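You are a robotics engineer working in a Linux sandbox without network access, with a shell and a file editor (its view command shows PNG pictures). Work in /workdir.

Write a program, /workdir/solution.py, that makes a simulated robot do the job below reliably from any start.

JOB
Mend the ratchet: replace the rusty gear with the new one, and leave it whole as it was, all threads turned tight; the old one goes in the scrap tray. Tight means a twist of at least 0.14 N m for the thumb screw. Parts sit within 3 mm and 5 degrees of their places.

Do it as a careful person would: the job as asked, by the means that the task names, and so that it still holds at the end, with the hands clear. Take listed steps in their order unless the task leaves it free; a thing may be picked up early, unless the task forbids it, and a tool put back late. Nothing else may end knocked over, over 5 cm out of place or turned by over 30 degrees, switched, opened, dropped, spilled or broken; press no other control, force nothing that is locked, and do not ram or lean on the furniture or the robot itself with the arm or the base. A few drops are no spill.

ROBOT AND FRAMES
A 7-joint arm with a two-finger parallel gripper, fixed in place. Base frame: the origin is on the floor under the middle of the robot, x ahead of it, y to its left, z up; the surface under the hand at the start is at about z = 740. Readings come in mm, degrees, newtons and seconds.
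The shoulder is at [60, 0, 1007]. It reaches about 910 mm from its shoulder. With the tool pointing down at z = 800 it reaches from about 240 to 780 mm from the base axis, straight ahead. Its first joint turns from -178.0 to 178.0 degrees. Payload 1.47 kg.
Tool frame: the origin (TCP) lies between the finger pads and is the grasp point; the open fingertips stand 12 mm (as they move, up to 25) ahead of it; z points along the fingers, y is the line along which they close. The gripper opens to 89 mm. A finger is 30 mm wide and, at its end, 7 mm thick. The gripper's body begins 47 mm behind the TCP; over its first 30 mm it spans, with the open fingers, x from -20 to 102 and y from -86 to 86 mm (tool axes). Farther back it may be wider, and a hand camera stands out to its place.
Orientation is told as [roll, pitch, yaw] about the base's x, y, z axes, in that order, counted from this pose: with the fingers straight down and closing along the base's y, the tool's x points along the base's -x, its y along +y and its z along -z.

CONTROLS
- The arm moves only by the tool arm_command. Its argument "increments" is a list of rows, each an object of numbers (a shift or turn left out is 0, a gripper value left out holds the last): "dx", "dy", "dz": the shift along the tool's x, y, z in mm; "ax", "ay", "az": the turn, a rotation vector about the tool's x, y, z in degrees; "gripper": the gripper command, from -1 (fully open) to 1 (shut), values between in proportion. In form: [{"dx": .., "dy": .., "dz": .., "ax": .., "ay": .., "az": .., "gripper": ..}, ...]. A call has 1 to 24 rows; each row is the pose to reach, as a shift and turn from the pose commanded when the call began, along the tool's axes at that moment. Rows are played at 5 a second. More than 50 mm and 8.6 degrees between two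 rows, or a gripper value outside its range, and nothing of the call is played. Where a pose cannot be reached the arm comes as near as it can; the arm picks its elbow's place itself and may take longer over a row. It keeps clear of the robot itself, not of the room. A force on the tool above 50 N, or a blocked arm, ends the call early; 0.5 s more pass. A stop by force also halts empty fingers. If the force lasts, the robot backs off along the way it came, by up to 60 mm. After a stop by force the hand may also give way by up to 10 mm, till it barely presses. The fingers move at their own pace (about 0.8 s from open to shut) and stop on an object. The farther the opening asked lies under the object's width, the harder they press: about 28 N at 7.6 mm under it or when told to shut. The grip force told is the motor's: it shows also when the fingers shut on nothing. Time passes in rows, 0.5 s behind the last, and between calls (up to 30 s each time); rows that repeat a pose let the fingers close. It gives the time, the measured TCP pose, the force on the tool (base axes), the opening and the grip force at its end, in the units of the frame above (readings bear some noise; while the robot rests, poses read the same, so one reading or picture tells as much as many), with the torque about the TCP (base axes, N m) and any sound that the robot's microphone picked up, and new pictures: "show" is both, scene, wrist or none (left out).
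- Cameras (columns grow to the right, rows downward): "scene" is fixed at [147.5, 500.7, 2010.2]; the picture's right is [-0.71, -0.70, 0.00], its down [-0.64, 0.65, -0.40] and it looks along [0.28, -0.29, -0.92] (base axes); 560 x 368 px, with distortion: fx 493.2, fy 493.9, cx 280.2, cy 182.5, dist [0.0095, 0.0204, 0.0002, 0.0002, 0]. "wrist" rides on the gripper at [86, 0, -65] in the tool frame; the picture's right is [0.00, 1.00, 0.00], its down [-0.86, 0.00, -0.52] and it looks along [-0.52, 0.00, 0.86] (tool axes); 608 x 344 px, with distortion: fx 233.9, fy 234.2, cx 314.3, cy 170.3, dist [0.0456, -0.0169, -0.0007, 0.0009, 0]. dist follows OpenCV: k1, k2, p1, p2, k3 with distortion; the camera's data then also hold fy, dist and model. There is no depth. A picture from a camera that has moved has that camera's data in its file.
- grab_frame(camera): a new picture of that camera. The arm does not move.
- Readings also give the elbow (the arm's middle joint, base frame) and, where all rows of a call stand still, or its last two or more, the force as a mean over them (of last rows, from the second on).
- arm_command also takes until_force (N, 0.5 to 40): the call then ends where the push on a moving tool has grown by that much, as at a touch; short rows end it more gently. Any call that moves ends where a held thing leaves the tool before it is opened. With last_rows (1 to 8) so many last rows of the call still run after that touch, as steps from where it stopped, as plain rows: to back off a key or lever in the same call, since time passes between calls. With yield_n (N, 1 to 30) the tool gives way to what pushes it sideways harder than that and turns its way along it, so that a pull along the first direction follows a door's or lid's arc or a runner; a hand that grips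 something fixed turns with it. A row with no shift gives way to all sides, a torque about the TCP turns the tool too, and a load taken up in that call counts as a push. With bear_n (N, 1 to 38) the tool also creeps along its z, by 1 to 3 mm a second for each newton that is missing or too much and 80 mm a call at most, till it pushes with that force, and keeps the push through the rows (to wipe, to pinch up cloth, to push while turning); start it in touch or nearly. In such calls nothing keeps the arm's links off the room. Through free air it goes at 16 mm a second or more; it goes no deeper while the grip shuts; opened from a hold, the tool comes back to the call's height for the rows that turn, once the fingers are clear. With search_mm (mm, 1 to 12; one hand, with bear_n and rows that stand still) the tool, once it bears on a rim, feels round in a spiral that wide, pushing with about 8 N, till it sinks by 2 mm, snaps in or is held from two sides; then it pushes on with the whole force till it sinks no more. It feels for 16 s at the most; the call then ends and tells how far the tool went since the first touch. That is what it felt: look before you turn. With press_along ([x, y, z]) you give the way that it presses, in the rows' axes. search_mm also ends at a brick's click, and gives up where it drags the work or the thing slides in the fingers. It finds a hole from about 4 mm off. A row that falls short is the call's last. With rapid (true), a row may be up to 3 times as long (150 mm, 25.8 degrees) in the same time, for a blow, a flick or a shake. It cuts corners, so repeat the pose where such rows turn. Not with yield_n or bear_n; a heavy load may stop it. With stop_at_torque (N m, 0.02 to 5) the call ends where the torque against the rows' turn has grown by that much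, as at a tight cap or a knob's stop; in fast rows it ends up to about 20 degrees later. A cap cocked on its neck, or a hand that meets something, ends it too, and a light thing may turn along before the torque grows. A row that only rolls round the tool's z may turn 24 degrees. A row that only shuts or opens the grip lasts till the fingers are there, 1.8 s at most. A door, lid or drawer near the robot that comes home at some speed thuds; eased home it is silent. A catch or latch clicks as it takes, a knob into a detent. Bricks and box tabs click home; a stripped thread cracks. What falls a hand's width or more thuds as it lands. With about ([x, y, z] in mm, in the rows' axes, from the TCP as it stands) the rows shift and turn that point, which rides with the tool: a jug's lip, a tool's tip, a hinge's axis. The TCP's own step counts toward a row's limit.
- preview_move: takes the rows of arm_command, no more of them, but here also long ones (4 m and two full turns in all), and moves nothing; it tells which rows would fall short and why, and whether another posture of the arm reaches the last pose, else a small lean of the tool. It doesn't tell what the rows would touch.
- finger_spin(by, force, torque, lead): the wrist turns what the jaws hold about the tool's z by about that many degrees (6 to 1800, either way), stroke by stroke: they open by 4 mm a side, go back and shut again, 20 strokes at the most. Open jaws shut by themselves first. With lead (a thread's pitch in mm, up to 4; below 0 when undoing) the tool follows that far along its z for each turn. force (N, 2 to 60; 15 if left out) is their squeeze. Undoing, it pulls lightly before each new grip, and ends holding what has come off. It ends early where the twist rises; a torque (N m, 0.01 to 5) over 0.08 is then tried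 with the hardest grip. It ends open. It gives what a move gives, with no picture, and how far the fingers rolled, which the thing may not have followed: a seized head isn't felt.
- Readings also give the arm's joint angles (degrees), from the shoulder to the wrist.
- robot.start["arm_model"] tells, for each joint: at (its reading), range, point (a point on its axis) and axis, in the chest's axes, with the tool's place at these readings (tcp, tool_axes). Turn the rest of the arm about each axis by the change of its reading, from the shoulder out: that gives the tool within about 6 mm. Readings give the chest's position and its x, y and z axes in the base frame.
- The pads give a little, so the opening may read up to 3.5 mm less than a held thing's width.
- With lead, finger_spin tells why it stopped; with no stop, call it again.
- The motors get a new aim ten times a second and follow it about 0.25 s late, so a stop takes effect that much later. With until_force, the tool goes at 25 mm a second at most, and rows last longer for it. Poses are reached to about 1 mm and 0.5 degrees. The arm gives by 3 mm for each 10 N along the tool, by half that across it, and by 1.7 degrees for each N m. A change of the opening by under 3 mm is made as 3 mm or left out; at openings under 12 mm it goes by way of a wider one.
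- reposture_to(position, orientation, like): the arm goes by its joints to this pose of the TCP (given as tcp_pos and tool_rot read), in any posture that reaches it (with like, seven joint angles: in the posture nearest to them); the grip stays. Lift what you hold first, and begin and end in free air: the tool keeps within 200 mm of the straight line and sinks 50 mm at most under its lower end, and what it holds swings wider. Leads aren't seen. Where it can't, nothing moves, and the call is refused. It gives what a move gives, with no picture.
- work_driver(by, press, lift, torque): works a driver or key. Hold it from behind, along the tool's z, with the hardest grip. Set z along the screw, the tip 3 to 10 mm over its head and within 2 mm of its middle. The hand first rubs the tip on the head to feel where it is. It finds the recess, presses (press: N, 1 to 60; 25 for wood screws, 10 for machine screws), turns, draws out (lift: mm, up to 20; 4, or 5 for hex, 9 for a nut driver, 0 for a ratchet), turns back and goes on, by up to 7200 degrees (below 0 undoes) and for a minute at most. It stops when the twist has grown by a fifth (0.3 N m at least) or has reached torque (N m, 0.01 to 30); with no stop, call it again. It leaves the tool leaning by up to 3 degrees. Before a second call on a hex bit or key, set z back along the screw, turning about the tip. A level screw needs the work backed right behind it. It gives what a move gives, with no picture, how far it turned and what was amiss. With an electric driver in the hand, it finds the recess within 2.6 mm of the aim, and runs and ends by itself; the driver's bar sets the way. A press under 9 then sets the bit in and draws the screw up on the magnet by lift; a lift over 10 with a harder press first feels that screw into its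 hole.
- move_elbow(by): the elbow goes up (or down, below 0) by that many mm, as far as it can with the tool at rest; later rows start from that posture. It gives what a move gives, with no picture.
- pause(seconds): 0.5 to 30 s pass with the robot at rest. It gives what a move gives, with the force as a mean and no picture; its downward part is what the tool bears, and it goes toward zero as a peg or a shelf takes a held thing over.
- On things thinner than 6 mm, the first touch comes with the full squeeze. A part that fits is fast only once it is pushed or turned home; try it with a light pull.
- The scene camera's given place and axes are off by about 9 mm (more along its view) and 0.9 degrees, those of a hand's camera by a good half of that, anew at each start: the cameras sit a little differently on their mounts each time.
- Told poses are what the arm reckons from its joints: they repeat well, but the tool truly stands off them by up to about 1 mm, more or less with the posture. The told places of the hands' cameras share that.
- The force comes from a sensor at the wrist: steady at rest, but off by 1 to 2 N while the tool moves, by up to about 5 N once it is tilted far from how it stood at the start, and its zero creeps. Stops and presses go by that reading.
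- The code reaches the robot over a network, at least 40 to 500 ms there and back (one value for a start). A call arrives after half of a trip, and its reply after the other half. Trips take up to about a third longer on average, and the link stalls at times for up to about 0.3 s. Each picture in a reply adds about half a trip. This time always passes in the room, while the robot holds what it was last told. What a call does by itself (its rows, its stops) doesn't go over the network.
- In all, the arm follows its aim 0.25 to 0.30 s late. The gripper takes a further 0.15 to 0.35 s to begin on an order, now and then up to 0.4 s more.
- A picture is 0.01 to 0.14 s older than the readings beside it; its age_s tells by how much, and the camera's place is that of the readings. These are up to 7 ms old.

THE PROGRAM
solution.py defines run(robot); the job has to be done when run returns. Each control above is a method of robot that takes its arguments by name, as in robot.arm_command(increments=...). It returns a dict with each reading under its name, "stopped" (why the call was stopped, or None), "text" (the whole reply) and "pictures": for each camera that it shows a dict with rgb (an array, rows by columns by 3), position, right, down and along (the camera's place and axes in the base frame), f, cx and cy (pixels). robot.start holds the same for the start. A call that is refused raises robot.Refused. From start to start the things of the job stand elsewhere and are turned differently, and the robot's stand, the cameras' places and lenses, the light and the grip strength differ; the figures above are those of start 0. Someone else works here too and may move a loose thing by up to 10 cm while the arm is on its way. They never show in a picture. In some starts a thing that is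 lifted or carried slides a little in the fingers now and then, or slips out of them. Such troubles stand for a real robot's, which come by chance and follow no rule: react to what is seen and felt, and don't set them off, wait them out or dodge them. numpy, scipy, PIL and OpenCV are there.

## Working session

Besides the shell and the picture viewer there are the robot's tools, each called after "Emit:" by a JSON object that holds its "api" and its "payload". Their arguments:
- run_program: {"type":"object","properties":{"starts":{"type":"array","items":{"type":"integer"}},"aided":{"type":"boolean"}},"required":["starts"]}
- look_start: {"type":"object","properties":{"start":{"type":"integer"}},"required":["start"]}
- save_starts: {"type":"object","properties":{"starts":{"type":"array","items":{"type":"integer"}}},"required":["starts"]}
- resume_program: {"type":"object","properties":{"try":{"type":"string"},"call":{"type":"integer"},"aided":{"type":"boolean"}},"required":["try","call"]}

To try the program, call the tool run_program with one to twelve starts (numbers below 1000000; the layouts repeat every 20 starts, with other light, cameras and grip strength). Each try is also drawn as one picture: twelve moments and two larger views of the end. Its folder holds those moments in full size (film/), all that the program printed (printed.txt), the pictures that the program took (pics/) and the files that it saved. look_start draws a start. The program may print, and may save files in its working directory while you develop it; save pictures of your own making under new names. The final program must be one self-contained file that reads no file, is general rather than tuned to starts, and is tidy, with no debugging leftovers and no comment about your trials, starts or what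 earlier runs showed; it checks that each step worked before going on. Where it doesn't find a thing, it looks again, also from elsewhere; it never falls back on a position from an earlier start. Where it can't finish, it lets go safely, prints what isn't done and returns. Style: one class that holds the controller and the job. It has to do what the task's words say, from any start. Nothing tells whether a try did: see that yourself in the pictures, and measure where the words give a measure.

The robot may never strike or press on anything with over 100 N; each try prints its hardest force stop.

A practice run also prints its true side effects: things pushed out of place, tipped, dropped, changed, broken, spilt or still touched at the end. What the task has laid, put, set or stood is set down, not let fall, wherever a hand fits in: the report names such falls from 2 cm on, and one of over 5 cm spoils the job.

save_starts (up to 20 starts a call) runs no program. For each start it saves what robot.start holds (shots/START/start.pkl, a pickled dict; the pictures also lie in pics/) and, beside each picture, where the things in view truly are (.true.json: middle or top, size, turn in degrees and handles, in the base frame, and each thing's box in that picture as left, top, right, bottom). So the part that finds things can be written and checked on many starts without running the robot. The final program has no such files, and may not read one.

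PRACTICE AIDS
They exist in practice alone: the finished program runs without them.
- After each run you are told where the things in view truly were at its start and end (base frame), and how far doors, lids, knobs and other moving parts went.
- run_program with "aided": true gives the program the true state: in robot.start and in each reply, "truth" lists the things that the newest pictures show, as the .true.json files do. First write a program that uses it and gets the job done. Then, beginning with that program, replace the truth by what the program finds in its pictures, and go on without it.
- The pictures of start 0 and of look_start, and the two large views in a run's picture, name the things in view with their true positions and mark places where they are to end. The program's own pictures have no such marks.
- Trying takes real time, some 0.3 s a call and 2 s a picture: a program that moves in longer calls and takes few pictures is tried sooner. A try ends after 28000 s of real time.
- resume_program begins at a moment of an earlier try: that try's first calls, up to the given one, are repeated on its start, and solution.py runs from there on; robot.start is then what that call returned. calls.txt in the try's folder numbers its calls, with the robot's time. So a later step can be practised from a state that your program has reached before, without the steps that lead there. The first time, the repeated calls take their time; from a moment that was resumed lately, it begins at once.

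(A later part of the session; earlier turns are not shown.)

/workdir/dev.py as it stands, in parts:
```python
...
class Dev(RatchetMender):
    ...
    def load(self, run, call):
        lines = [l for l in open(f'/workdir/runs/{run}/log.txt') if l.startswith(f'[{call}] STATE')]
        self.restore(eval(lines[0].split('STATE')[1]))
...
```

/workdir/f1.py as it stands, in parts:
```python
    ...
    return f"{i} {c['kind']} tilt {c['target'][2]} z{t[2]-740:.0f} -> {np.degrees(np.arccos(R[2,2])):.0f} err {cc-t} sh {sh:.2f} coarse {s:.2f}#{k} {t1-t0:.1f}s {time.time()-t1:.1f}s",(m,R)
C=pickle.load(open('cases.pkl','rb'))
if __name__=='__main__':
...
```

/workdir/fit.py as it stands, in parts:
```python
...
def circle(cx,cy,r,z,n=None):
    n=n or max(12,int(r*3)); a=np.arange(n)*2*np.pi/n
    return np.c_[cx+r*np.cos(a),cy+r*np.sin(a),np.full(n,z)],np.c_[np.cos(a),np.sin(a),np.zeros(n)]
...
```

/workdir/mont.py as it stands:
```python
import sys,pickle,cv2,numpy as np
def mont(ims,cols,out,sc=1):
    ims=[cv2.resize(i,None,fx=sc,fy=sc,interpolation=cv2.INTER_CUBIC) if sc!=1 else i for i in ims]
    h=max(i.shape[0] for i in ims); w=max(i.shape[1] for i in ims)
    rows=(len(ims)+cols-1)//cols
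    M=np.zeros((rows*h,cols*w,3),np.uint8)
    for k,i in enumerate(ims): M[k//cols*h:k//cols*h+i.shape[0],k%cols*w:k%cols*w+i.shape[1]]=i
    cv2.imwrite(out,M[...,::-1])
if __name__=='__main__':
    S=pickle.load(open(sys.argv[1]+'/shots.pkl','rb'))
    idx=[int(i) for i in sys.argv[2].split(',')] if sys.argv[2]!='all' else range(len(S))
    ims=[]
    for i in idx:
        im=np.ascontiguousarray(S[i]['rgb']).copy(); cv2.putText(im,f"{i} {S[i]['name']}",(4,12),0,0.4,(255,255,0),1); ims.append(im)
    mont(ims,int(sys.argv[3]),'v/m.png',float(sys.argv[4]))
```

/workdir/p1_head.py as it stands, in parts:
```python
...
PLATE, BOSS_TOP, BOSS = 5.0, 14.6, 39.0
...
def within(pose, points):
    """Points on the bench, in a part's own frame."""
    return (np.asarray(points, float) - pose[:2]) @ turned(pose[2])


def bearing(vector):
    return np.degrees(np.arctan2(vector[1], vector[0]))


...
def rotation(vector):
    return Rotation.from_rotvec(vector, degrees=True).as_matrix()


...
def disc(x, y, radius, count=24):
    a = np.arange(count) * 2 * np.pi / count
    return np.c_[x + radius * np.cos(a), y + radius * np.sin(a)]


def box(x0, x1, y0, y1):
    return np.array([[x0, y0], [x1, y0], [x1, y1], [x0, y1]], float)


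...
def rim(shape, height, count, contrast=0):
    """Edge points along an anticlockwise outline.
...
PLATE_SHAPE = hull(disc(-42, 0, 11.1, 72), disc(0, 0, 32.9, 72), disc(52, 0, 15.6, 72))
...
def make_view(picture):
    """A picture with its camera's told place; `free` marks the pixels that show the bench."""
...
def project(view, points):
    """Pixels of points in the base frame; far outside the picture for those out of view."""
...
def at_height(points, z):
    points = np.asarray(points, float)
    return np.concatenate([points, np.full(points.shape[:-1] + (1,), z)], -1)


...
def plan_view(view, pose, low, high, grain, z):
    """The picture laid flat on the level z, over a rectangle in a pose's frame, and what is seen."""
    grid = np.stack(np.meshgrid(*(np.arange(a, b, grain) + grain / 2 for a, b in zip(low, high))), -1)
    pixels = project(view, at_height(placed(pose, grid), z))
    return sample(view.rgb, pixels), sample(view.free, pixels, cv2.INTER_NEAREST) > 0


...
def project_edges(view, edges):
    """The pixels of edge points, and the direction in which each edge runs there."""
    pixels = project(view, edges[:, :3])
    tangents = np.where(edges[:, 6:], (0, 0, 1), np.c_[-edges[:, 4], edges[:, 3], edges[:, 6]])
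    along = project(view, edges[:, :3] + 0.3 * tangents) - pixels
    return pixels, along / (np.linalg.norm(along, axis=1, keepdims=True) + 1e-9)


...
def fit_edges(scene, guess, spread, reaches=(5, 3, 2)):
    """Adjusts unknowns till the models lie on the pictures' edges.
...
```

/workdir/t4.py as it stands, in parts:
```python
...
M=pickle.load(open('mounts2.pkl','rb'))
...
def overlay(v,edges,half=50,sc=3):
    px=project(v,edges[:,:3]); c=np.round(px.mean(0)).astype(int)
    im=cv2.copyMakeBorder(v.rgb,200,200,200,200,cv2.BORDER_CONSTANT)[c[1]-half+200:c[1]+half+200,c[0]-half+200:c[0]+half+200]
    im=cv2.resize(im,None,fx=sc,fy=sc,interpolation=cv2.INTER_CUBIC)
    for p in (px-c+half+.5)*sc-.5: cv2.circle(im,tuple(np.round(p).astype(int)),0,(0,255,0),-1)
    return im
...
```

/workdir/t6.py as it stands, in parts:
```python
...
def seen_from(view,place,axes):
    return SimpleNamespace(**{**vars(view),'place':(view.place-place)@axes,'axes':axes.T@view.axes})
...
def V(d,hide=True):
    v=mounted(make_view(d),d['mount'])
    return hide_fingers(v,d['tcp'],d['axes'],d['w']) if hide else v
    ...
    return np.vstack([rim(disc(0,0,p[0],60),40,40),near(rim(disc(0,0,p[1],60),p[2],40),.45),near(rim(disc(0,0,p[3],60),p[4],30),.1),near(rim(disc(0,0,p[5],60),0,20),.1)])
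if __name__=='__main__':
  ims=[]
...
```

View /workdir/v/m.png

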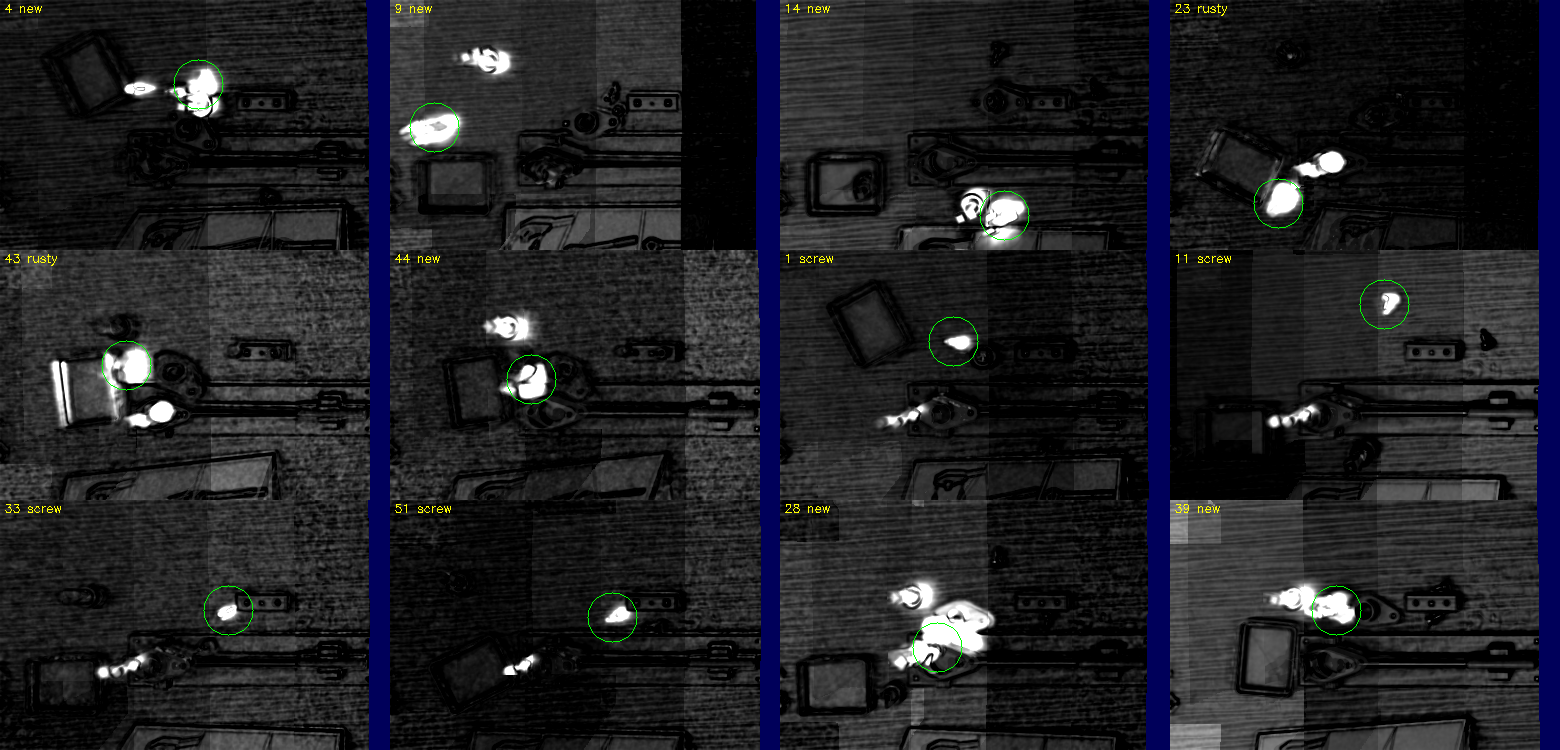

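```bash
cd /workdir && cat > f4.py <<'E'
from t6 import *
import sys,time
GEAR_SOLID=[(disc(0,0,21.6),0,18),(disc(0,0,13.5),18,34),(box(-9.5,9.5,-9.5,9.5),34,54.5)]
SCREW_SOLID=[(disc(0,0,2.9),0,12),(disc(0,0,6.05),12,28),(disc(0,0,10.2),28,40)]
COVER_SOLID=[(PLATE_SHAPE,0,PLATE),(disc(0,0,19.5),PLATE,BOSS_TOP),(disc(0,0,14.8),BOSS_TOP,BOSS_TOP)]
def outline(sketch,eye):
    """The edges of a sketch that show from an eye in its own frame."""
    rows=[]
    for shape,low,high,*_ in sketch:
        count=int(cv2.arcLength(np.float32(shape),True)/3)
        rows+=[rim(shape,z,count) for z in {low,high}]
        sides=within((0,0,bearing(eye)),shape-eye[:2])
        order=np.argsort(np.arctan2(sides[:,1],-sides[:,0]))
        for corner in shape[order[[0,-1]]]:
            rows+=[[*corner,z,*corner/np.linalg.norm(corner),0,1] for z in np.arange(low+1,high,2)]
    edges=np.vstack(rows)
    rays=eye-edges[:,:3]
    rays/=np.linalg.norm(rays,axis=1,keepdims=True)
    points=edges[:,None,:3]+np.geomspace(1.5,50,10)[:,None]*rays[:,None]
    hidden=np.zeros(len(edges),bool)
    for shape,low,high,*_ in sketch:
        sides=rim(shape,0,16)
        inside=(points[...,:2]@sides[:,3:5].T<(sides[:,:2]*sides[:,3:5]).sum(1)-0.6).all(2)
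        hidden|=(inside&(points[...,2]>low)&(points[...,2]<high)).any(1)
    return edges[~hidden]
def edge_maps(view,T=0.25,sig=1.0):
    im=np.sqrt(view.smooth)
    gx,gy=cv2.Sobel(im,-1,1,0)/8,cv2.Sobel(im,-1,0,1)/8
    s=[np.linalg.norm(gy*np.cos(a)-gx*np.sin(a),axis=2) for a in np.arange(8)*np.pi/8]
    return np.array([cv2.GaussianBlur((np.clip((s[k]-s[k-4])/T,0,1)*view.free).astype(np.float32),(0,0),sig) for k in range(8)])
def stances(tilts,step=15):
    return [rotation((0,0,a))@rotation((0,t,0)) for t in tilts for a in (np.arange(0,360,step) if t%180 else [0])]
PARTS=dict(screw=SimpleNamespace(sketch=SCREW_SOLID,mid=20,rolls=[0],stances=stances((0,35,75,110,180))),
 new=SimpleNamespace(sketch=GEAR_SOLID,mid=27,rolls=[0,30,60],stances=stances((0,30,65,108,180))),
 cover=SimpleNamespace(sketch=COVER_SOLID,mid=5,rolls=[0],stances=[rotation(np.r_[l,0])@rotation((0,0,a)) for l in [(0,0),*disc(0,0,20,6)] for a in range(0,360,10)]))
PARTS['rusty']=PARTS['new']
def corners(sketch): return np.vstack([at_height(p[0],z) for p in sketch for z in p[1:3]])
def coarse(views,part,centre,half,grain=2.5,levels=np.arange(0,45,4)):
    g=np.arange(-half,half+.1,grain)
    P=np.stack(np.meshgrid(centre[0]+g,centre[1]+g,centre[2]+levels),-1).reshape(-1,3)
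    base=centre+(0,0,15)
    sc=np.zeros((len(part.stances),len(P)),np.float32)
    K=corners(part.sketch)
    offs=[np.r_[-part.mid*R[:2,2],-(K@R[2]).min()] for R in part.stances]
    for v in views:
        if not hasattr(v,'maps'): v.maps=np.pad(edge_maps(v),((0,0),(200,200),(200,200)))
        H,W=v.maps.shape[1:]
        px=np.clip(np.round(project(v,P)),-80,(W-320,H-320)).astype(int)+200
        flat,inv=np.unique(px[:,1]*W+px[:,0],return_inverse=True)
        c=project(v,base); M=v.maps.ravel()
        for i,R in enumerate(part.stances):
            lv=seen_from(v,base+offs[i],R)
            p,al=project_edges(lv,outline(part.sketch,lv.place))
            b=np.round(np.arctan2(al[:,1],al[:,0])*8/np.pi).astype(int)%8
            o=np.clip(np.round(p-c),-110,110).astype(int)
            sc[i]+=M[flat[:,None]+(b*H*W+o[:,1]*W+o[:,0])].mean(1)[inv]
    best=sc.argmax(1); s=sc.max(1)/len(views)
    return [(s[i],P[best[i]]+offs[i],part.stances[i]) for i in np.argsort(-s)]
def refine(views,part,foot,R):
    mid=foot+R[:,2]*part.mid
    for reaches in ((5,4),(3,2)):
        E=[outline(part.sketch,(v.place-mid)@R+(0,0,part.mid))-(0,0,part.mid,0,0,0,0) for v in views]
        x,sh=fit_edges(lambda x:[(seen_from(v,mid+x[:3],R@rotation(x[3:])),e) for v,e in zip(views,E)],np.zeros(6),np.array([5,5,5,10,10,10.]),reaches)
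        mid,R=mid+x[:3],R@rotation(x[3:])
    return np.mean(sh),mid,R
def study(views,part,cen):
    F=coarse(views,part,cen,30)
    fits=[refine(views,part,m,R@rotation((0,0,r)))+(s,k) for k,(s,m,R) in enumerate(F[:8]) for r in part.rolls]
    low=lambda f:(corners(part.sketch)@f[2][2]).min()+f[1][2]-f[2][2,2]*part.mid-cen[2]
    return max(fits,key=lambda f:f[0]-(low(f)<-4))
def job(i):
    c=C[i]; part=PARTS[c['kind']]; views=[V(d) for d in c['near']]
    rng=np.random.default_rng(i); t=np.array(c['target'][0]); t0=time.time()
    cen=np.r_[t[:2]+rng.uniform(-20,20,2),c['bench']]
    sh,m,R,s,k=study(views,part,cen); t1=time.time()
    cc=m+(R@(7.4,0,2.3) if c['kind']=='cover' else 0)
    neg={o:round(study(views,PARTS[o],cen)[0],2) for o in ('screw','new') if PARTS[o] is not part} if NEG else ''
    return f"{i} {c['kind']} tilt {c['target'][2]} z{t[2]-740:.0f} -> {np.degrees(np.arccos(R[2,2])):.0f} err {np.round(cc-t,1)} sh {sh:.2f} coarse {s:.2f}#{k} {t1-t0:.0f}s {neg}",(m,R)
C=pickle.load(open('cases.pkl','rb')); NEG=True
if __name__=='__main__':
    import multiprocessing as mp
    cv2.setNumThreads(1)
    with mp.Pool(2) as p: res=p.map(job,sorted(range(len(C)),key=lambda i:C[i]['kind']),1)
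    for r,_ in res: print(r.replace('np.float64',''))
E
OMP_NUM_THREADS=1 OPENBLAS_NUM_THREADS=1 timeout 570 python3 f4.py
```

```text
2 cover tilt 16 z18 -> 15 err [ 0.8  0.6 -0.9] sh 0.84 coarse 0.57#1 4s {'screw': (0.46), 'new': (0.35)}
7 cover tilt 12 z14 -> 12 err [ 0.3 -0.8  0. ] sh 0.84 coarse 0.52#1 4s {'screw': (0.44), 'new': (0.33)}
12 cover tilt 12 z20 -> 12 err [-0.5  0.4 -1.2] sh 0.85 coarse 0.68#0 4s {'screw': (0.4), 'new': (0.35)}
17 cover tilt 12 z17 -> 11 err [ 0.7  0.7 -0.6] sh 0.86 coarse 0.52#2 4s {'screw': (0.45), 'new': (0.41)}
22 cover tilt 23 z21 -> 23 err [ 0.8 -0.6 -0.7] sh 0.83 coarse 0.58#2 4s {'screw': (0.53), 'new': (0.46)}
26 cover tilt 38 z27 -> 30 err [-1.1  1.  -2.4] sh 0.41 coarse 0.49#2 4s {'screw': (0.51), 'new': (0.34)}
31 cover tilt 53 z66 -> 19 err [11.5  4.8 -1.5] sh 0.31 coarse 0.44#3 4s {'screw': (0.43), 'new': (0.31)}
34 cover tilt 15 z16 -> 14 err [ 0.4  0.4 -1.2] sh 0.80 coarse 0.67#0 4s {'screw': (0.41), 'new': (0.35)}
37 cover tilt 0 z7 -> 1 err [ 0.1  0.3 -0.7] sh 0.87 coarse 0.61#0 4s {'screw': (0.41), 'new': (0.47)}
42 cover tilt 26 z22 -> 22 err [ 2.3 -2.  -4.5] sh 0.47 coarse 0.50#3 4s {'screw': (0.46), 'new': (0.32)}
47 cover tilt 36 z68 -> 28 err [-0.6  0.8 -3.1] sh 0.39 coarse 0.51#2 4s {'screw': (0.45), 'new': (0.32)}
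52 cover tilt 12 z19 -> 13 err [ 0.6 -0.3 -0.2] sh 0.89 coarse 0.66#1 4s {'screw': (0.48), 'new': (0.45)}
4 new tilt 110 z17 -> 2 err [11.8  0.4  7.9] sh 0.39 coarse 0.39#2 2s {'screw': (0.58)}
9 new tilt 105 z19 -> 106 err [-2.4  1.7 -0.1] sh 0.42 coarse 0.37#4 2s {'screw': (0.57)}
14 new tilt 110 z17 -> 28 err [13.6  4.2 21.6] sh 0.34 coarse 0.41#1 2s {'screw': (0.42)}
19 new tilt 110 z17 -> 4 err [-2.7 12.6 13.6] sh 0.42 coarse 0.40#1 2s {'screw': (0.56)}
28 new tilt 0 z65 -> 3 err [-0.9 -0.  -4.5] sh 0.49 coarse 0.55#0 2s {'screw': (0.45)}
39 new tilt 104 z19 -> 109 err [-4.5  0.3 -0.3] sh 0.44 coarse 0.40#4 2s {'screw': (0.57)}
44 new tilt 128 z24 -> 104 err [  6.4 -29.8  -0.3] sh 0.41 coarse 0.40#4 2s {'screw': (0.44)}
49 new tilt 110 z17 -> 113 err [ 0.5 -0.4  0.4] sh 0.62 coarse 0.44#0 2s {'screw': (0.51)}
54 new tilt 0 z39 -> 0 err [ 0.3 -0.3 -0.6] sh 0.79 coarse 0.70#0 2s {'screw': (0.56)}
3 rusty tilt 0 z65 -> 176 err [  2.7   4.5 -39.9] sh 0.47 coarse 0.55#0 2s {'screw': (0.51)}
8 rusty tilt 66 z50 -> 62 err [ 0.5 -1.   1.8] sh 0.56 coarse 0.55#0 2s {'screw': (0.46)}
13 rusty tilt 0 z31 -> 2 err [-0.2 -0.4 -0.5] sh 0.55 coarse 0.65#0 2s {'screw': (0.37)}
18 rusty tilt 110 z21 -> 109 err [0.3 0.7 0.3] sh 0.65 coarse 0.44#0 2s {'screw': (0.53)}
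23 rusty tilt 110 z17 -> 110 err [ 0.2 -0.2  0.5] sh 0.70 coarse 0.43#0 2s {'screw': (0.44)}
27 rusty tilt 0 z28 -> 1 err [-0.4  1.  -2.9] sh 0.67 coarse 0.59#0 2s {'screw': (0.48)}
38 rusty tilt 0 z66 -> 0 err [-0.1  0.2 -2.1] sh 0.63 coarse 0.56#1 2s {'screw': (0.48)}
43 rusty tilt 110 z17 -> 111 err [0.6 0.2 0.2] sh 0.65 coarse 0.38#2 2s {'screw': (0.48)}
48 rusty tilt 57 z33 -> 56 err [-2.  -0.  -1.3] sh 0.44 coarse 0.42#5 2s {'screw': (0.48)}
53 rusty tilt 110 z21 -> 109 err [-0.5 -0.   0.1] sh 0.71 coarse 0.49#0 2s {'screw': (0.44)}
0 screw tilt 75 z8 -> 76 err [-0.2  0.8 -1.3] sh 0.78 coarse 0.54#0 1s {'new': (0.34)}
1 screw tilt 75 z8 -> 74 err [ 2.6  1.  -1.4] sh 0.53 coarse 0.53#1 1s {'new': (0.27)}
5 screw tilt 75 z8 -> 76 err [ 0.3 -1.  -0.4] sh 0.77 coarse 0.56#0 1s {'new': (0.29)}
6 screw tilt 180 z20 -> 178 err [0.1 0.  0.6] sh 0.67 coarse 0.67#0 1s {'new': (0.38)}
10 screw tilt 75 z8 -> 76 err [-0.2 -0.4 -3.3] sh 0.61 coarse 0.51#1 1s {'new': (0.23)}
11 screw tilt 75 z8 -> 74 err [-0.4 -0.3 -2.2] sh 0.81 coarse 0.57#0 1s {'new': (0.21)}
15 screw tilt 75 z8 -> 76 err [ 0.3  0.6 -1. ] sh 0.83 coarse 0.52#1 1s {'new': (0.34)}
16 screw tilt 75 z8 -> 74 err [-0.3  0.2 -0.9] sh 0.79 coarse 0.57#0 1s {'new': (0.38)}
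20 screw tilt 75 z8 -> 76 err [ 0.7 -0.5 -1.6] sh 0.80 coarse 0.61#0 1s {'new': (0.33)}
21 screw tilt 75 z8 -> 75 err [-0.3 -0.8 -1.5] sh 0.85 coarse 0.60#0 1s {'new': (0.4)}
24 screw tilt 75 z8 -> 75 err [ 0.2  0.3 -1.1] sh 0.76 coarse 0.59#1 1s {'new': (0.33)}
25 screw tilt 75 z8 -> 76 err [-0.5  0.1 -1.5] sh 0.84 coarse 0.56#0 1s {'new': (0.27)}
29 screw tilt 75 z28 -> 75 err [ 0.1 -0.9 -0.8] sh 0.73 coarse 0.63#0 1s {'new': (0.37)}
30 screw tilt 75 z8 -> 75 err [ 0.3 -1.  -1.9] sh 0.78 coarse 0.61#0 1s {'new': (0.31)}
32 screw tilt 76 z20 -> 74 err [-0.1 -0.4 -0.4] sh 0.75 coarse 0.66#0 1s {'new': (0.42)}
33 screw tilt 75 z8 -> 76 err [-0.2  0.4 -1.5] sh 0.81 coarse 0.62#0 1s {'new': (0.36)}
35 screw tilt 75 z8 -> 76 err [ 0.7  1.  -1.1] sh 0.75 coarse 0.65#0 1s {'new': (0.32)}
36 screw tilt 75 z8 -> 76 err [-0.1  0.1 -0.6] sh 0.85 coarse 0.61#0 1s {'new': (0.23)}
40 screw tilt 180 z40 -> 178 err [0.4 0.6 1.1] sh 0.64 coarse 0.78#0 1s {'new': (0.41)}
41 screw tilt 32 z18 -> 31 err [-0.1 -0.5 -0. ] sh 0.69 coarse 0.70#0 1s {'new': (0.31)}
45 screw tilt 76 z8 -> 76 err [ 4.3  0.2 -3.1] sh 0.65 coarse 0.55#1 1s {'new': (0.43)}
46 screw tilt 75 z8 -> 71 err [-3.   0.3  0.1] sh 0.51 coarse 0.51#1 1s {'new': (0.26)}
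50 screw tilt 75 z8 -> 75 err [ 0.4 -0.2 -1. ] sh 0.76 coarse 0.60#1 1s {'new': (0.39)}
51 screw tilt 75 z8 -> 75 err [-0.4 -0.3 -0.9] sh 0.85 coarse 0.54#0 1s {'new': (0.34)}
```

```bash
cd /workdir && cat > f5.py <<'E'
from f4 import *
def truepose(i):
    c=C[i]; part=PARTS[c['kind']]; views=[V(d) for d in c['near']]; t=np.array(c['target'][0]); tilt=c['target'][2]
    Rs=[rotation((0,0,a))@rotation((0,tilt,0))@rotation((0,0,r)) for a in range(0,360,15) for r in part.rolls]
    fits=[refine(views,part,t-R[:,2]*part.mid,R) for R in Rs]
    fits=[f for f in fits if np.linalg.norm(f[1]-t)<4 and abs(np.degrees(np.arccos(f[2][2,2]))-tilt)<6]
    return max(fits,key=lambda f:f[0])
if __name__=='__main__':
    ims=[]
    for i in (4,9,14,19,39,28):
        sh,m,R=truepose(i); print(i,round(sh,2),m-C[i]['target'][0]); part=PARTS['new']
        for d in C[i]['near']:
            lv=seen_from(V(d),m-R[:,2]*part.mid,R); ims.append(overlay(lv,outline(part.sketch,lv.place),55,3))
    mont(ims,6,'v/m.png')
E
OMP_NUM_THREADS=1 python3 f5.py
```

```text
4 0.67 [0.75 0.11 0.1 ]
9 0.7 [-0.06  0.21 -1.19]
14 0.62 [ 0.14  1.09 -0.3 ]
19 0.69 [ 0.01  0.65 -0.2 ]
39 0.69 [-0.67  0.86 -0.91]
28 0.74 [-0.25  1.25 -0.11]
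```

View /workdir/v/m.png

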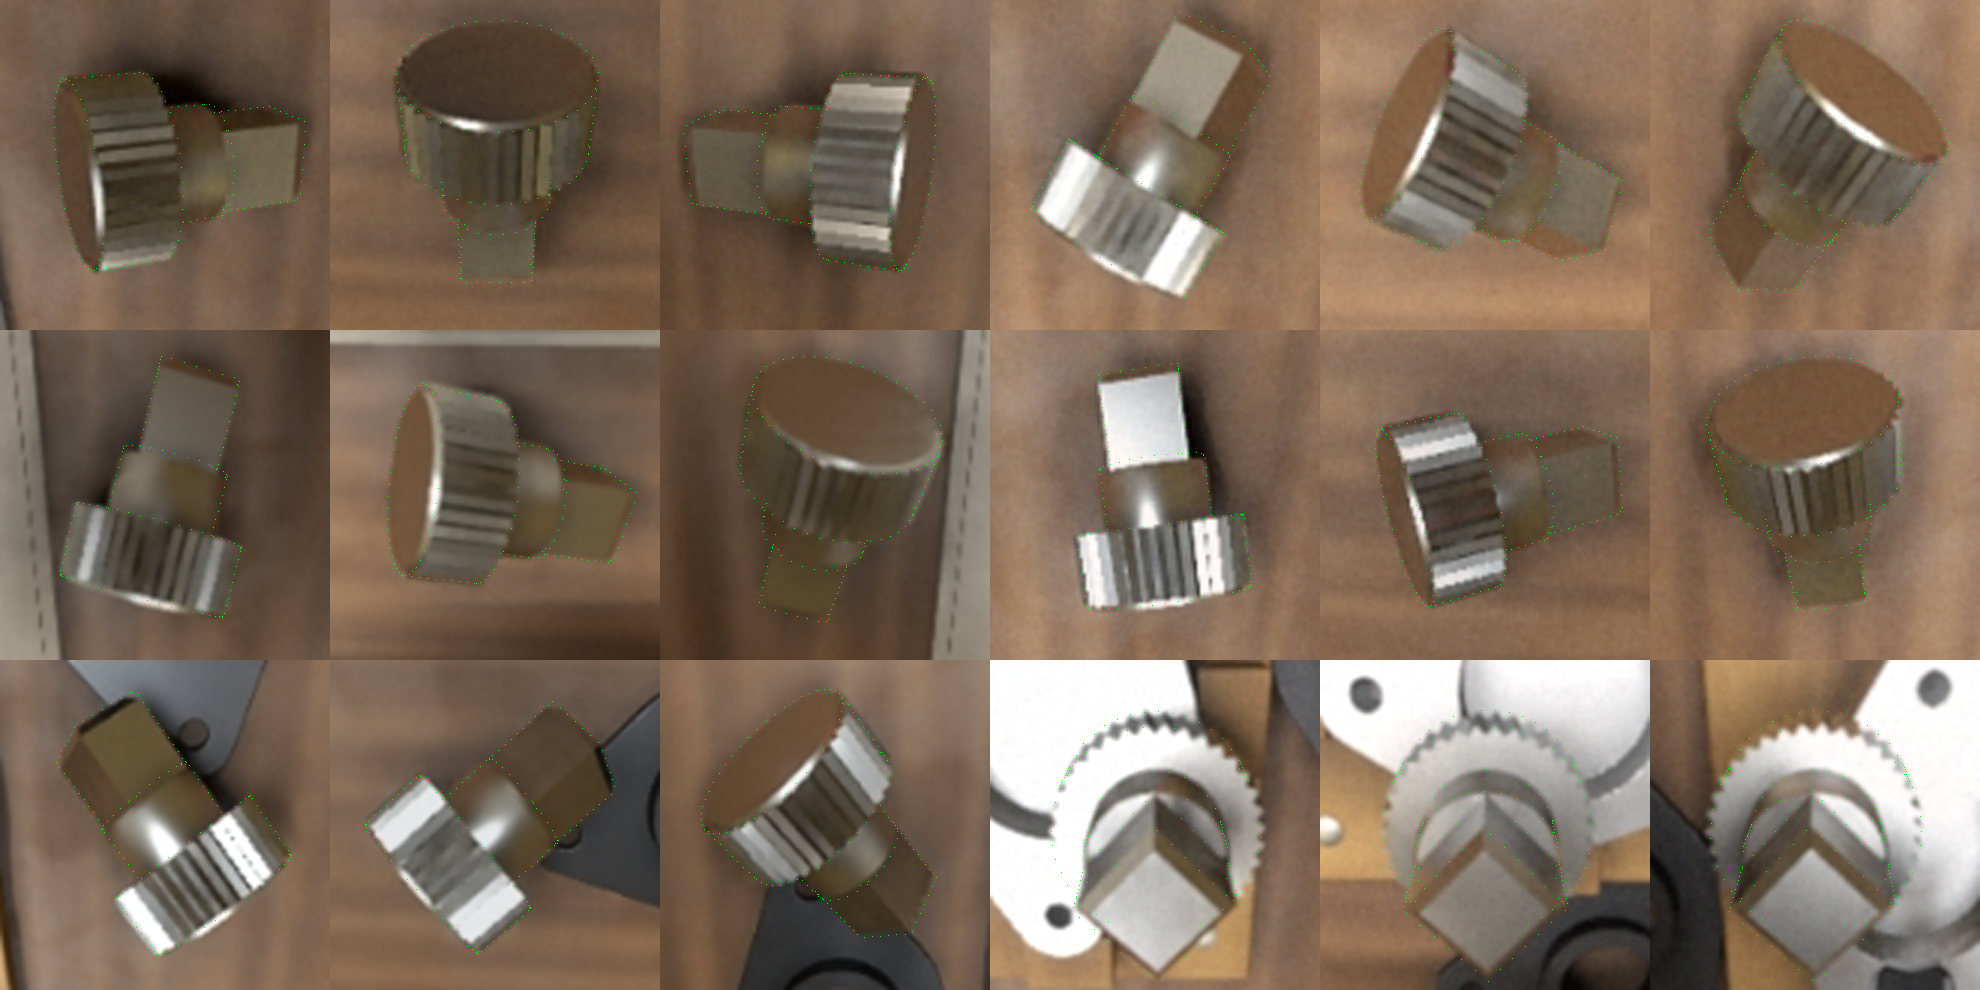

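```bash
cd /workdir && cat > f6.py <<'E'
from f4 import *
import f4,os
T=float(os.environ.get('T',0.25)); SIG=float(os.environ.get('SIG',1)); K=int(os.environ.get('K',12))
def coarse(views,part,centre,half,grain=2.5,levels=np.arange(0,45,4)):
    g=np.arange(-half,half+.1,grain)
    P=centre+np.stack(np.meshgrid(g,g,levels),-1).reshape(-1,3)
    sc=np.zeros((len(part.stances),len(P)),np.float32)
    Kk=corners(part.sketch)
    offs=[np.r_[-part.mid*R[:2,2],-(Kk@R[2]).min()] for R in part.stances]
    up=np.array([0,0,15.])
    for v in views:
        maps=edge_maps(v,T,SIG); H=maps.shape[1]; maps=np.vstack(maps)
        px=project(v,P+up)
        J=np.stack([project(v,P+up+e)-px for e in np.eye(3)]+[px],1).astype(np.float32)  # N,4,2
        for i,R in enumerate(part.stances):
            lv=seen_from(v,centre+offs[i],R); e=outline(part.sketch,lv.place)
            _,al=project_edges(lv,e)
            b=np.round(np.arctan2(al[:,1],al[:,0])*8/np.pi)%8
            pts=at_height(e[:,:3]@R.T+offs[i]-up,1).T.astype(np.float32)
            sc[i]+=cv2.remap(maps,J[...,0]@pts,J[...,1]@pts+np.float32(b*H),cv2.INTER_NEAREST).mean(1)
    best=sc.argmax(1); s=sc.max(1)/len(views)
    return [(s[i],P[best[i]]+offs[i],part.stances[i]) for i in np.argsort(-s)]
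def study(views,part,cen):
    F=coarse(views,part,cen,30)
    fits=[refine(views,part,m,R@rotation((0,0,r)))+(s,k) for k,(s,m,R) in enumerate(F[:K]) for r in part.rolls]
    low=lambda f:(corners(part.sketch)@f[2][2]).min()+f[1][2]-f[2][2,2]*part.mid-cen[2]
    return max(fits,key=lambda f:f[0]-(low(f)<-4))
f4.study=study; f4.NEG=False
if __name__=='__main__':
    import multiprocessing as mp
    cv2.setNumThreads(1)
    with mp.Pool(2) as p: res=p.map(job,[int(a) for a in sys.argv[1].split(',')] if len(sys.argv)>1 else sorted(range(len(C)),key=lambda i:C[i]['kind']),1)
    for r,_ in res: print(r.replace('np.float64',''))
E
export OMP_NUM_THREADS=1 OPENBLAS_NUM_THREADS=1; H=4,9,14,19,28,39,44,3,1,10,45,46,26,42; python3 f6.py $H; echo; T=0.12 python3 f6.py $H
```

```text
4 new tilt 110 z17 -> 112 err [0.8 0.1 0.1] sh 0.68 coarse 0.50#0 4s 
9 new tilt 105 z19 -> 106 err [-0.1  0.2 -1.2] sh 0.71 coarse 0.46#1 4s 
14 new tilt 110 z17 -> 111 err [ 0.1  1.1 -0.3] sh 0.62 coarse 0.50#0 3s 
19 new tilt 110 z17 -> 111 err [-0.   0.7 -0.3] sh 0.67 coarse 0.41#6 3s 
28 new tilt 0 z65 -> 0 err [-0.3  1.2 -0.2] sh 0.72 coarse 0.53#1 3s 
39 new tilt 104 z19 -> 106 err [-0.7  0.9 -1.2] sh 0.69 coarse 0.44#4 3s 
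44 new tilt 128 z24 -> 31 err [ 2.9  3.1 21.4] sh 0.39 coarse 0.39#10 3s 
3 rusty tilt 0 z65 -> 0 err [ 0.3  1.  -0.9] sh 0.64 coarse 0.53#1 3s 
1 screw tilt 75 z8 -> 75 err [-0.   1.1 -1.1] sh 0.81 coarse 0.57#2 1s 
10 screw tilt 75 z8 -> 81 err [-0.8  0.8 -1.2] sh 0.63 coarse 0.47#9 1s 
45 screw tilt 76 z8 -> 76 err [-0.1 -0.2 -1.5] sh 0.77 coarse 0.56#1 1s 
46 screw tilt 75 z8 -> 75 err [-0.8  0.3 -1. ] sh 0.79 coarse 0.57#2 1s 
26 cover tilt 38 z27 -> 36 err [ 0.6  0.9 -1.6] sh 0.48 coarse 0.55#2 10s 
42 cover tilt 26 z22 -> 25 err [ 0.3  0.1 -1.8] sh 0.70 coarse 0.60#0 10s 

4 new tilt 110 z17 -> 112 err [0.8 0.1 0.1] sh 0.68 coarse 0.59#0 5s 
9 new tilt 105 z19 -> 106 err [-0.1  0.2 -1.2] sh 0.71 coarse 0.55#2 5s 
14 new tilt 110 z17 -> 111 err [ 0.1  1.1 -0.3] sh 0.62 coarse 0.60#0 4s 
19 new tilt 110 z17 -> 111 err [-0.   0.7 -0.3] sh 0.67 coarse 0.49#3 5s 
28 new tilt 0 z65 -> 0 err [-0.3  1.2 -0.2] sh 0.72 coarse 0.61#1 4s 
39 new tilt 104 z19 -> 106 err [-0.7  0.9 -1.2] sh 0.69 coarse 0.52#6 5s 
44 new tilt 128 z24 -> 112 err [ 7.5  0.4 17.3] sh 0.40 coarse 0.49#6 4s 
3 rusty tilt 0 z65 -> 0 err [ 0.3  1.  -0.9] sh 0.64 coarse 0.63#1 5s 
1 screw tilt 75 z8 -> 75 err [-0.   1.1 -1.1] sh 0.81 coarse 0.63#2 2s 
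10 screw tilt 75 z8 -> 78 err [-0.5 -1.2 -1.4] sh 0.61 coarse 0.69#0 2s 
45 screw tilt 76 z8 -> 76 err [-0.1 -0.2 -1.5] sh 0.77 coarse 0.60#2 2s 
46 screw tilt 75 z8 -> 75 err [-0.8  0.3 -1. ] sh 0.79 coarse 0.61#4 2s 
26 cover tilt 38 z27 -> 36 err [ 0.6  0.9 -1.6] sh 0.48 coarse 0.64#2 13s 
42 cover tilt 26 z22 -> 25 err [ 0.3  0.1 -1.8] sh 0.70 coarse 0.69#0 13s 
```

```bash
cd /workdir && python3 - <<'E'
import pickle,glob,numpy as np
s=pickle.load(open('shots/0/start.pkl','rb'))
m=s['arm_model']; print(m)
E
cat > solution.py <<'E'
def run(robot):
    for rows in ([dict(dz=100,ay=40)],[dict(dz=100),dict(dx=-600,ay=80)], [dict(az=120),dict(az=240),dict(az=350)]):
        r = robot.preview_move(increments=rows)
        print({k: v for k, v in r.items() if k not in ('pictures','truth')})
E
```

```text
{'at': [57.43, -30.0, -22.86, 119.89, -11.19, 88.18, -142.17], 'range': [[-175.0, 175.0], [-116.0, 118.0], [-175.0, 175.0], [-3.0, 181.0], [-175.0, 175.0], [-95.0, 178.0], [-175.0, 175.0]], 'point': [[60.0, 0.0, 0.0], [60.0, 0.0, 0.0], [-18.9, -123.5, 253.7], [20.9, -99.1, 277.9], [302.7, 100.0, 342.9], [302.7, 100.0, 342.9], [362.8, 146.5, 245.9]], 'axis': [[0.0, 0.0, 1.0], [-0.8428, 0.5383, 0.0], [-0.2691, -0.4214, 0.866], [-0.5955, 0.7795, 0.1942], [0.7903, 0.6118, -0.0321], [-0.6121, 0.7908, 0.0002], [-0.0004, -0.0001, -1.0]], 'slides': [False, False, False, False, False, False, False], 'tcp': [362.7, 146.5, 96.1], 'tool_axes': [[-1.0, 0.0015, 0.0004], [0.0015, 1.0, -0.0001], [-0.0004, -0.0001, -1.0]]}
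```

Emit:
{"api": "run_program", "payload": {"starts": [0], "aided": true}}

```text
start 0: the program ran to its end; ended at 1 s after 3 calls; force stops 0; side effects: none; picture: runs/024_start0/film.png
truly, at the start (base frame, mm): new gear middle [524.0, 116.0, 767.0], turned 5.0 degrees; cover plate middle [630.0, 183.0, 785.0], turned -90.0 degrees; thumb screw middle [630.0, 232.0, 791.0], turned -90.0 degrees; thumb screw middle [630.0, 138.0, 791.0], turned -90.0 degrees; rusty gear middle [630.0, 190.0, 786.0], turned -90.0 degrees; scrap tray top [462.0, 342.0, 744.0], turned 152.0 degrees; scrap tray middle [462.0, 342.0, 752.0], turned 152.0 degrees; ratchet body middle [630.0, 17.0, 765.0], turned -90.0 degrees
truly, at the end (base frame, mm): new gear middle [524.0, 116.0, 767.0], turned 5.0 degrees; cover plate middle [630.0, 183.0, 785.0], turned -90.0 degrees; thumb screw middle [630.0, 232.0, 791.0], turned -90.0 degrees; thumb screw middle [630.0, 138.0, 791.0], turned -90.0 degrees; rusty gear middle [630.0, 190.0, 786.0], turned -90.0 degrees; scrap tray top [462.0, 342.0, 744.0], turned 152.0 degrees; scrap tray middle [462.0, 342.0, 752.0], turned 152.0 degrees; ratchet body middle [630.0, 17.0, 765.0], turned -90.0 degrees
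{'stopped': None, 'text': 'every row is in reach', 'every row is in reach': ''}
{'stopped': None, 'text': 'would fall short: row 2 (row 2: the arm is stretched; short by 392.0 mm and 51.0 degrees; no clear posture reaches the last pose from here)', 'would fall short': 'row 2 (row 2: the arm is stretched; short by 392.0 mm and 51.0 degrees; no clear posture reaches the last pose from here)'}
{'stopped': None, 'text': 'every row is in reach', 'every row is in reach': ''}
```

```bash
cd /workdir && cat > f7.py <<'E'
from t6 import *
import glob,json
ims=[]
for k in range(20):
    s=pickle.load(open(f'shots/{k}/start.pkl','rb'))
    v=make_view(s['pictures']['scene'])
    T=[t for f in glob.glob(f'shots/{k}/pics/*.true.json')+glob.glob(f'shots/{k}/*.true.json') for t in (lambda j:j if isinstance(j,list) else j.get('things',[]))(json.load(open(f)))]
    g=[t for t in T if t['name']=='rusty gear']
    if not g: print(k,'none'); continue
    fr=np.r_[g[0]['centre'][:2],-90]
    im,seen=plan_view(v,fr,(-400,-480),(620,260),2.6,745); im=im[::-1].copy()
    for p in ((0,0),(225,-115),(190,-210),(60,-210),(320,-210)):
        cv2.circle(im,(int((p[0]+400)/2.6),im.shape[0]-int((p[1]+480)/2.6)),3,(0,255,0),1)
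    cv2.putText(im,f"{k} {fr[:2]}",(4,12),0,0.4,(255,255,0),1); ims.append(im)
mont(ims,5,'v/m.png')
E
python3 f7.py
```

```text
(no output)
```

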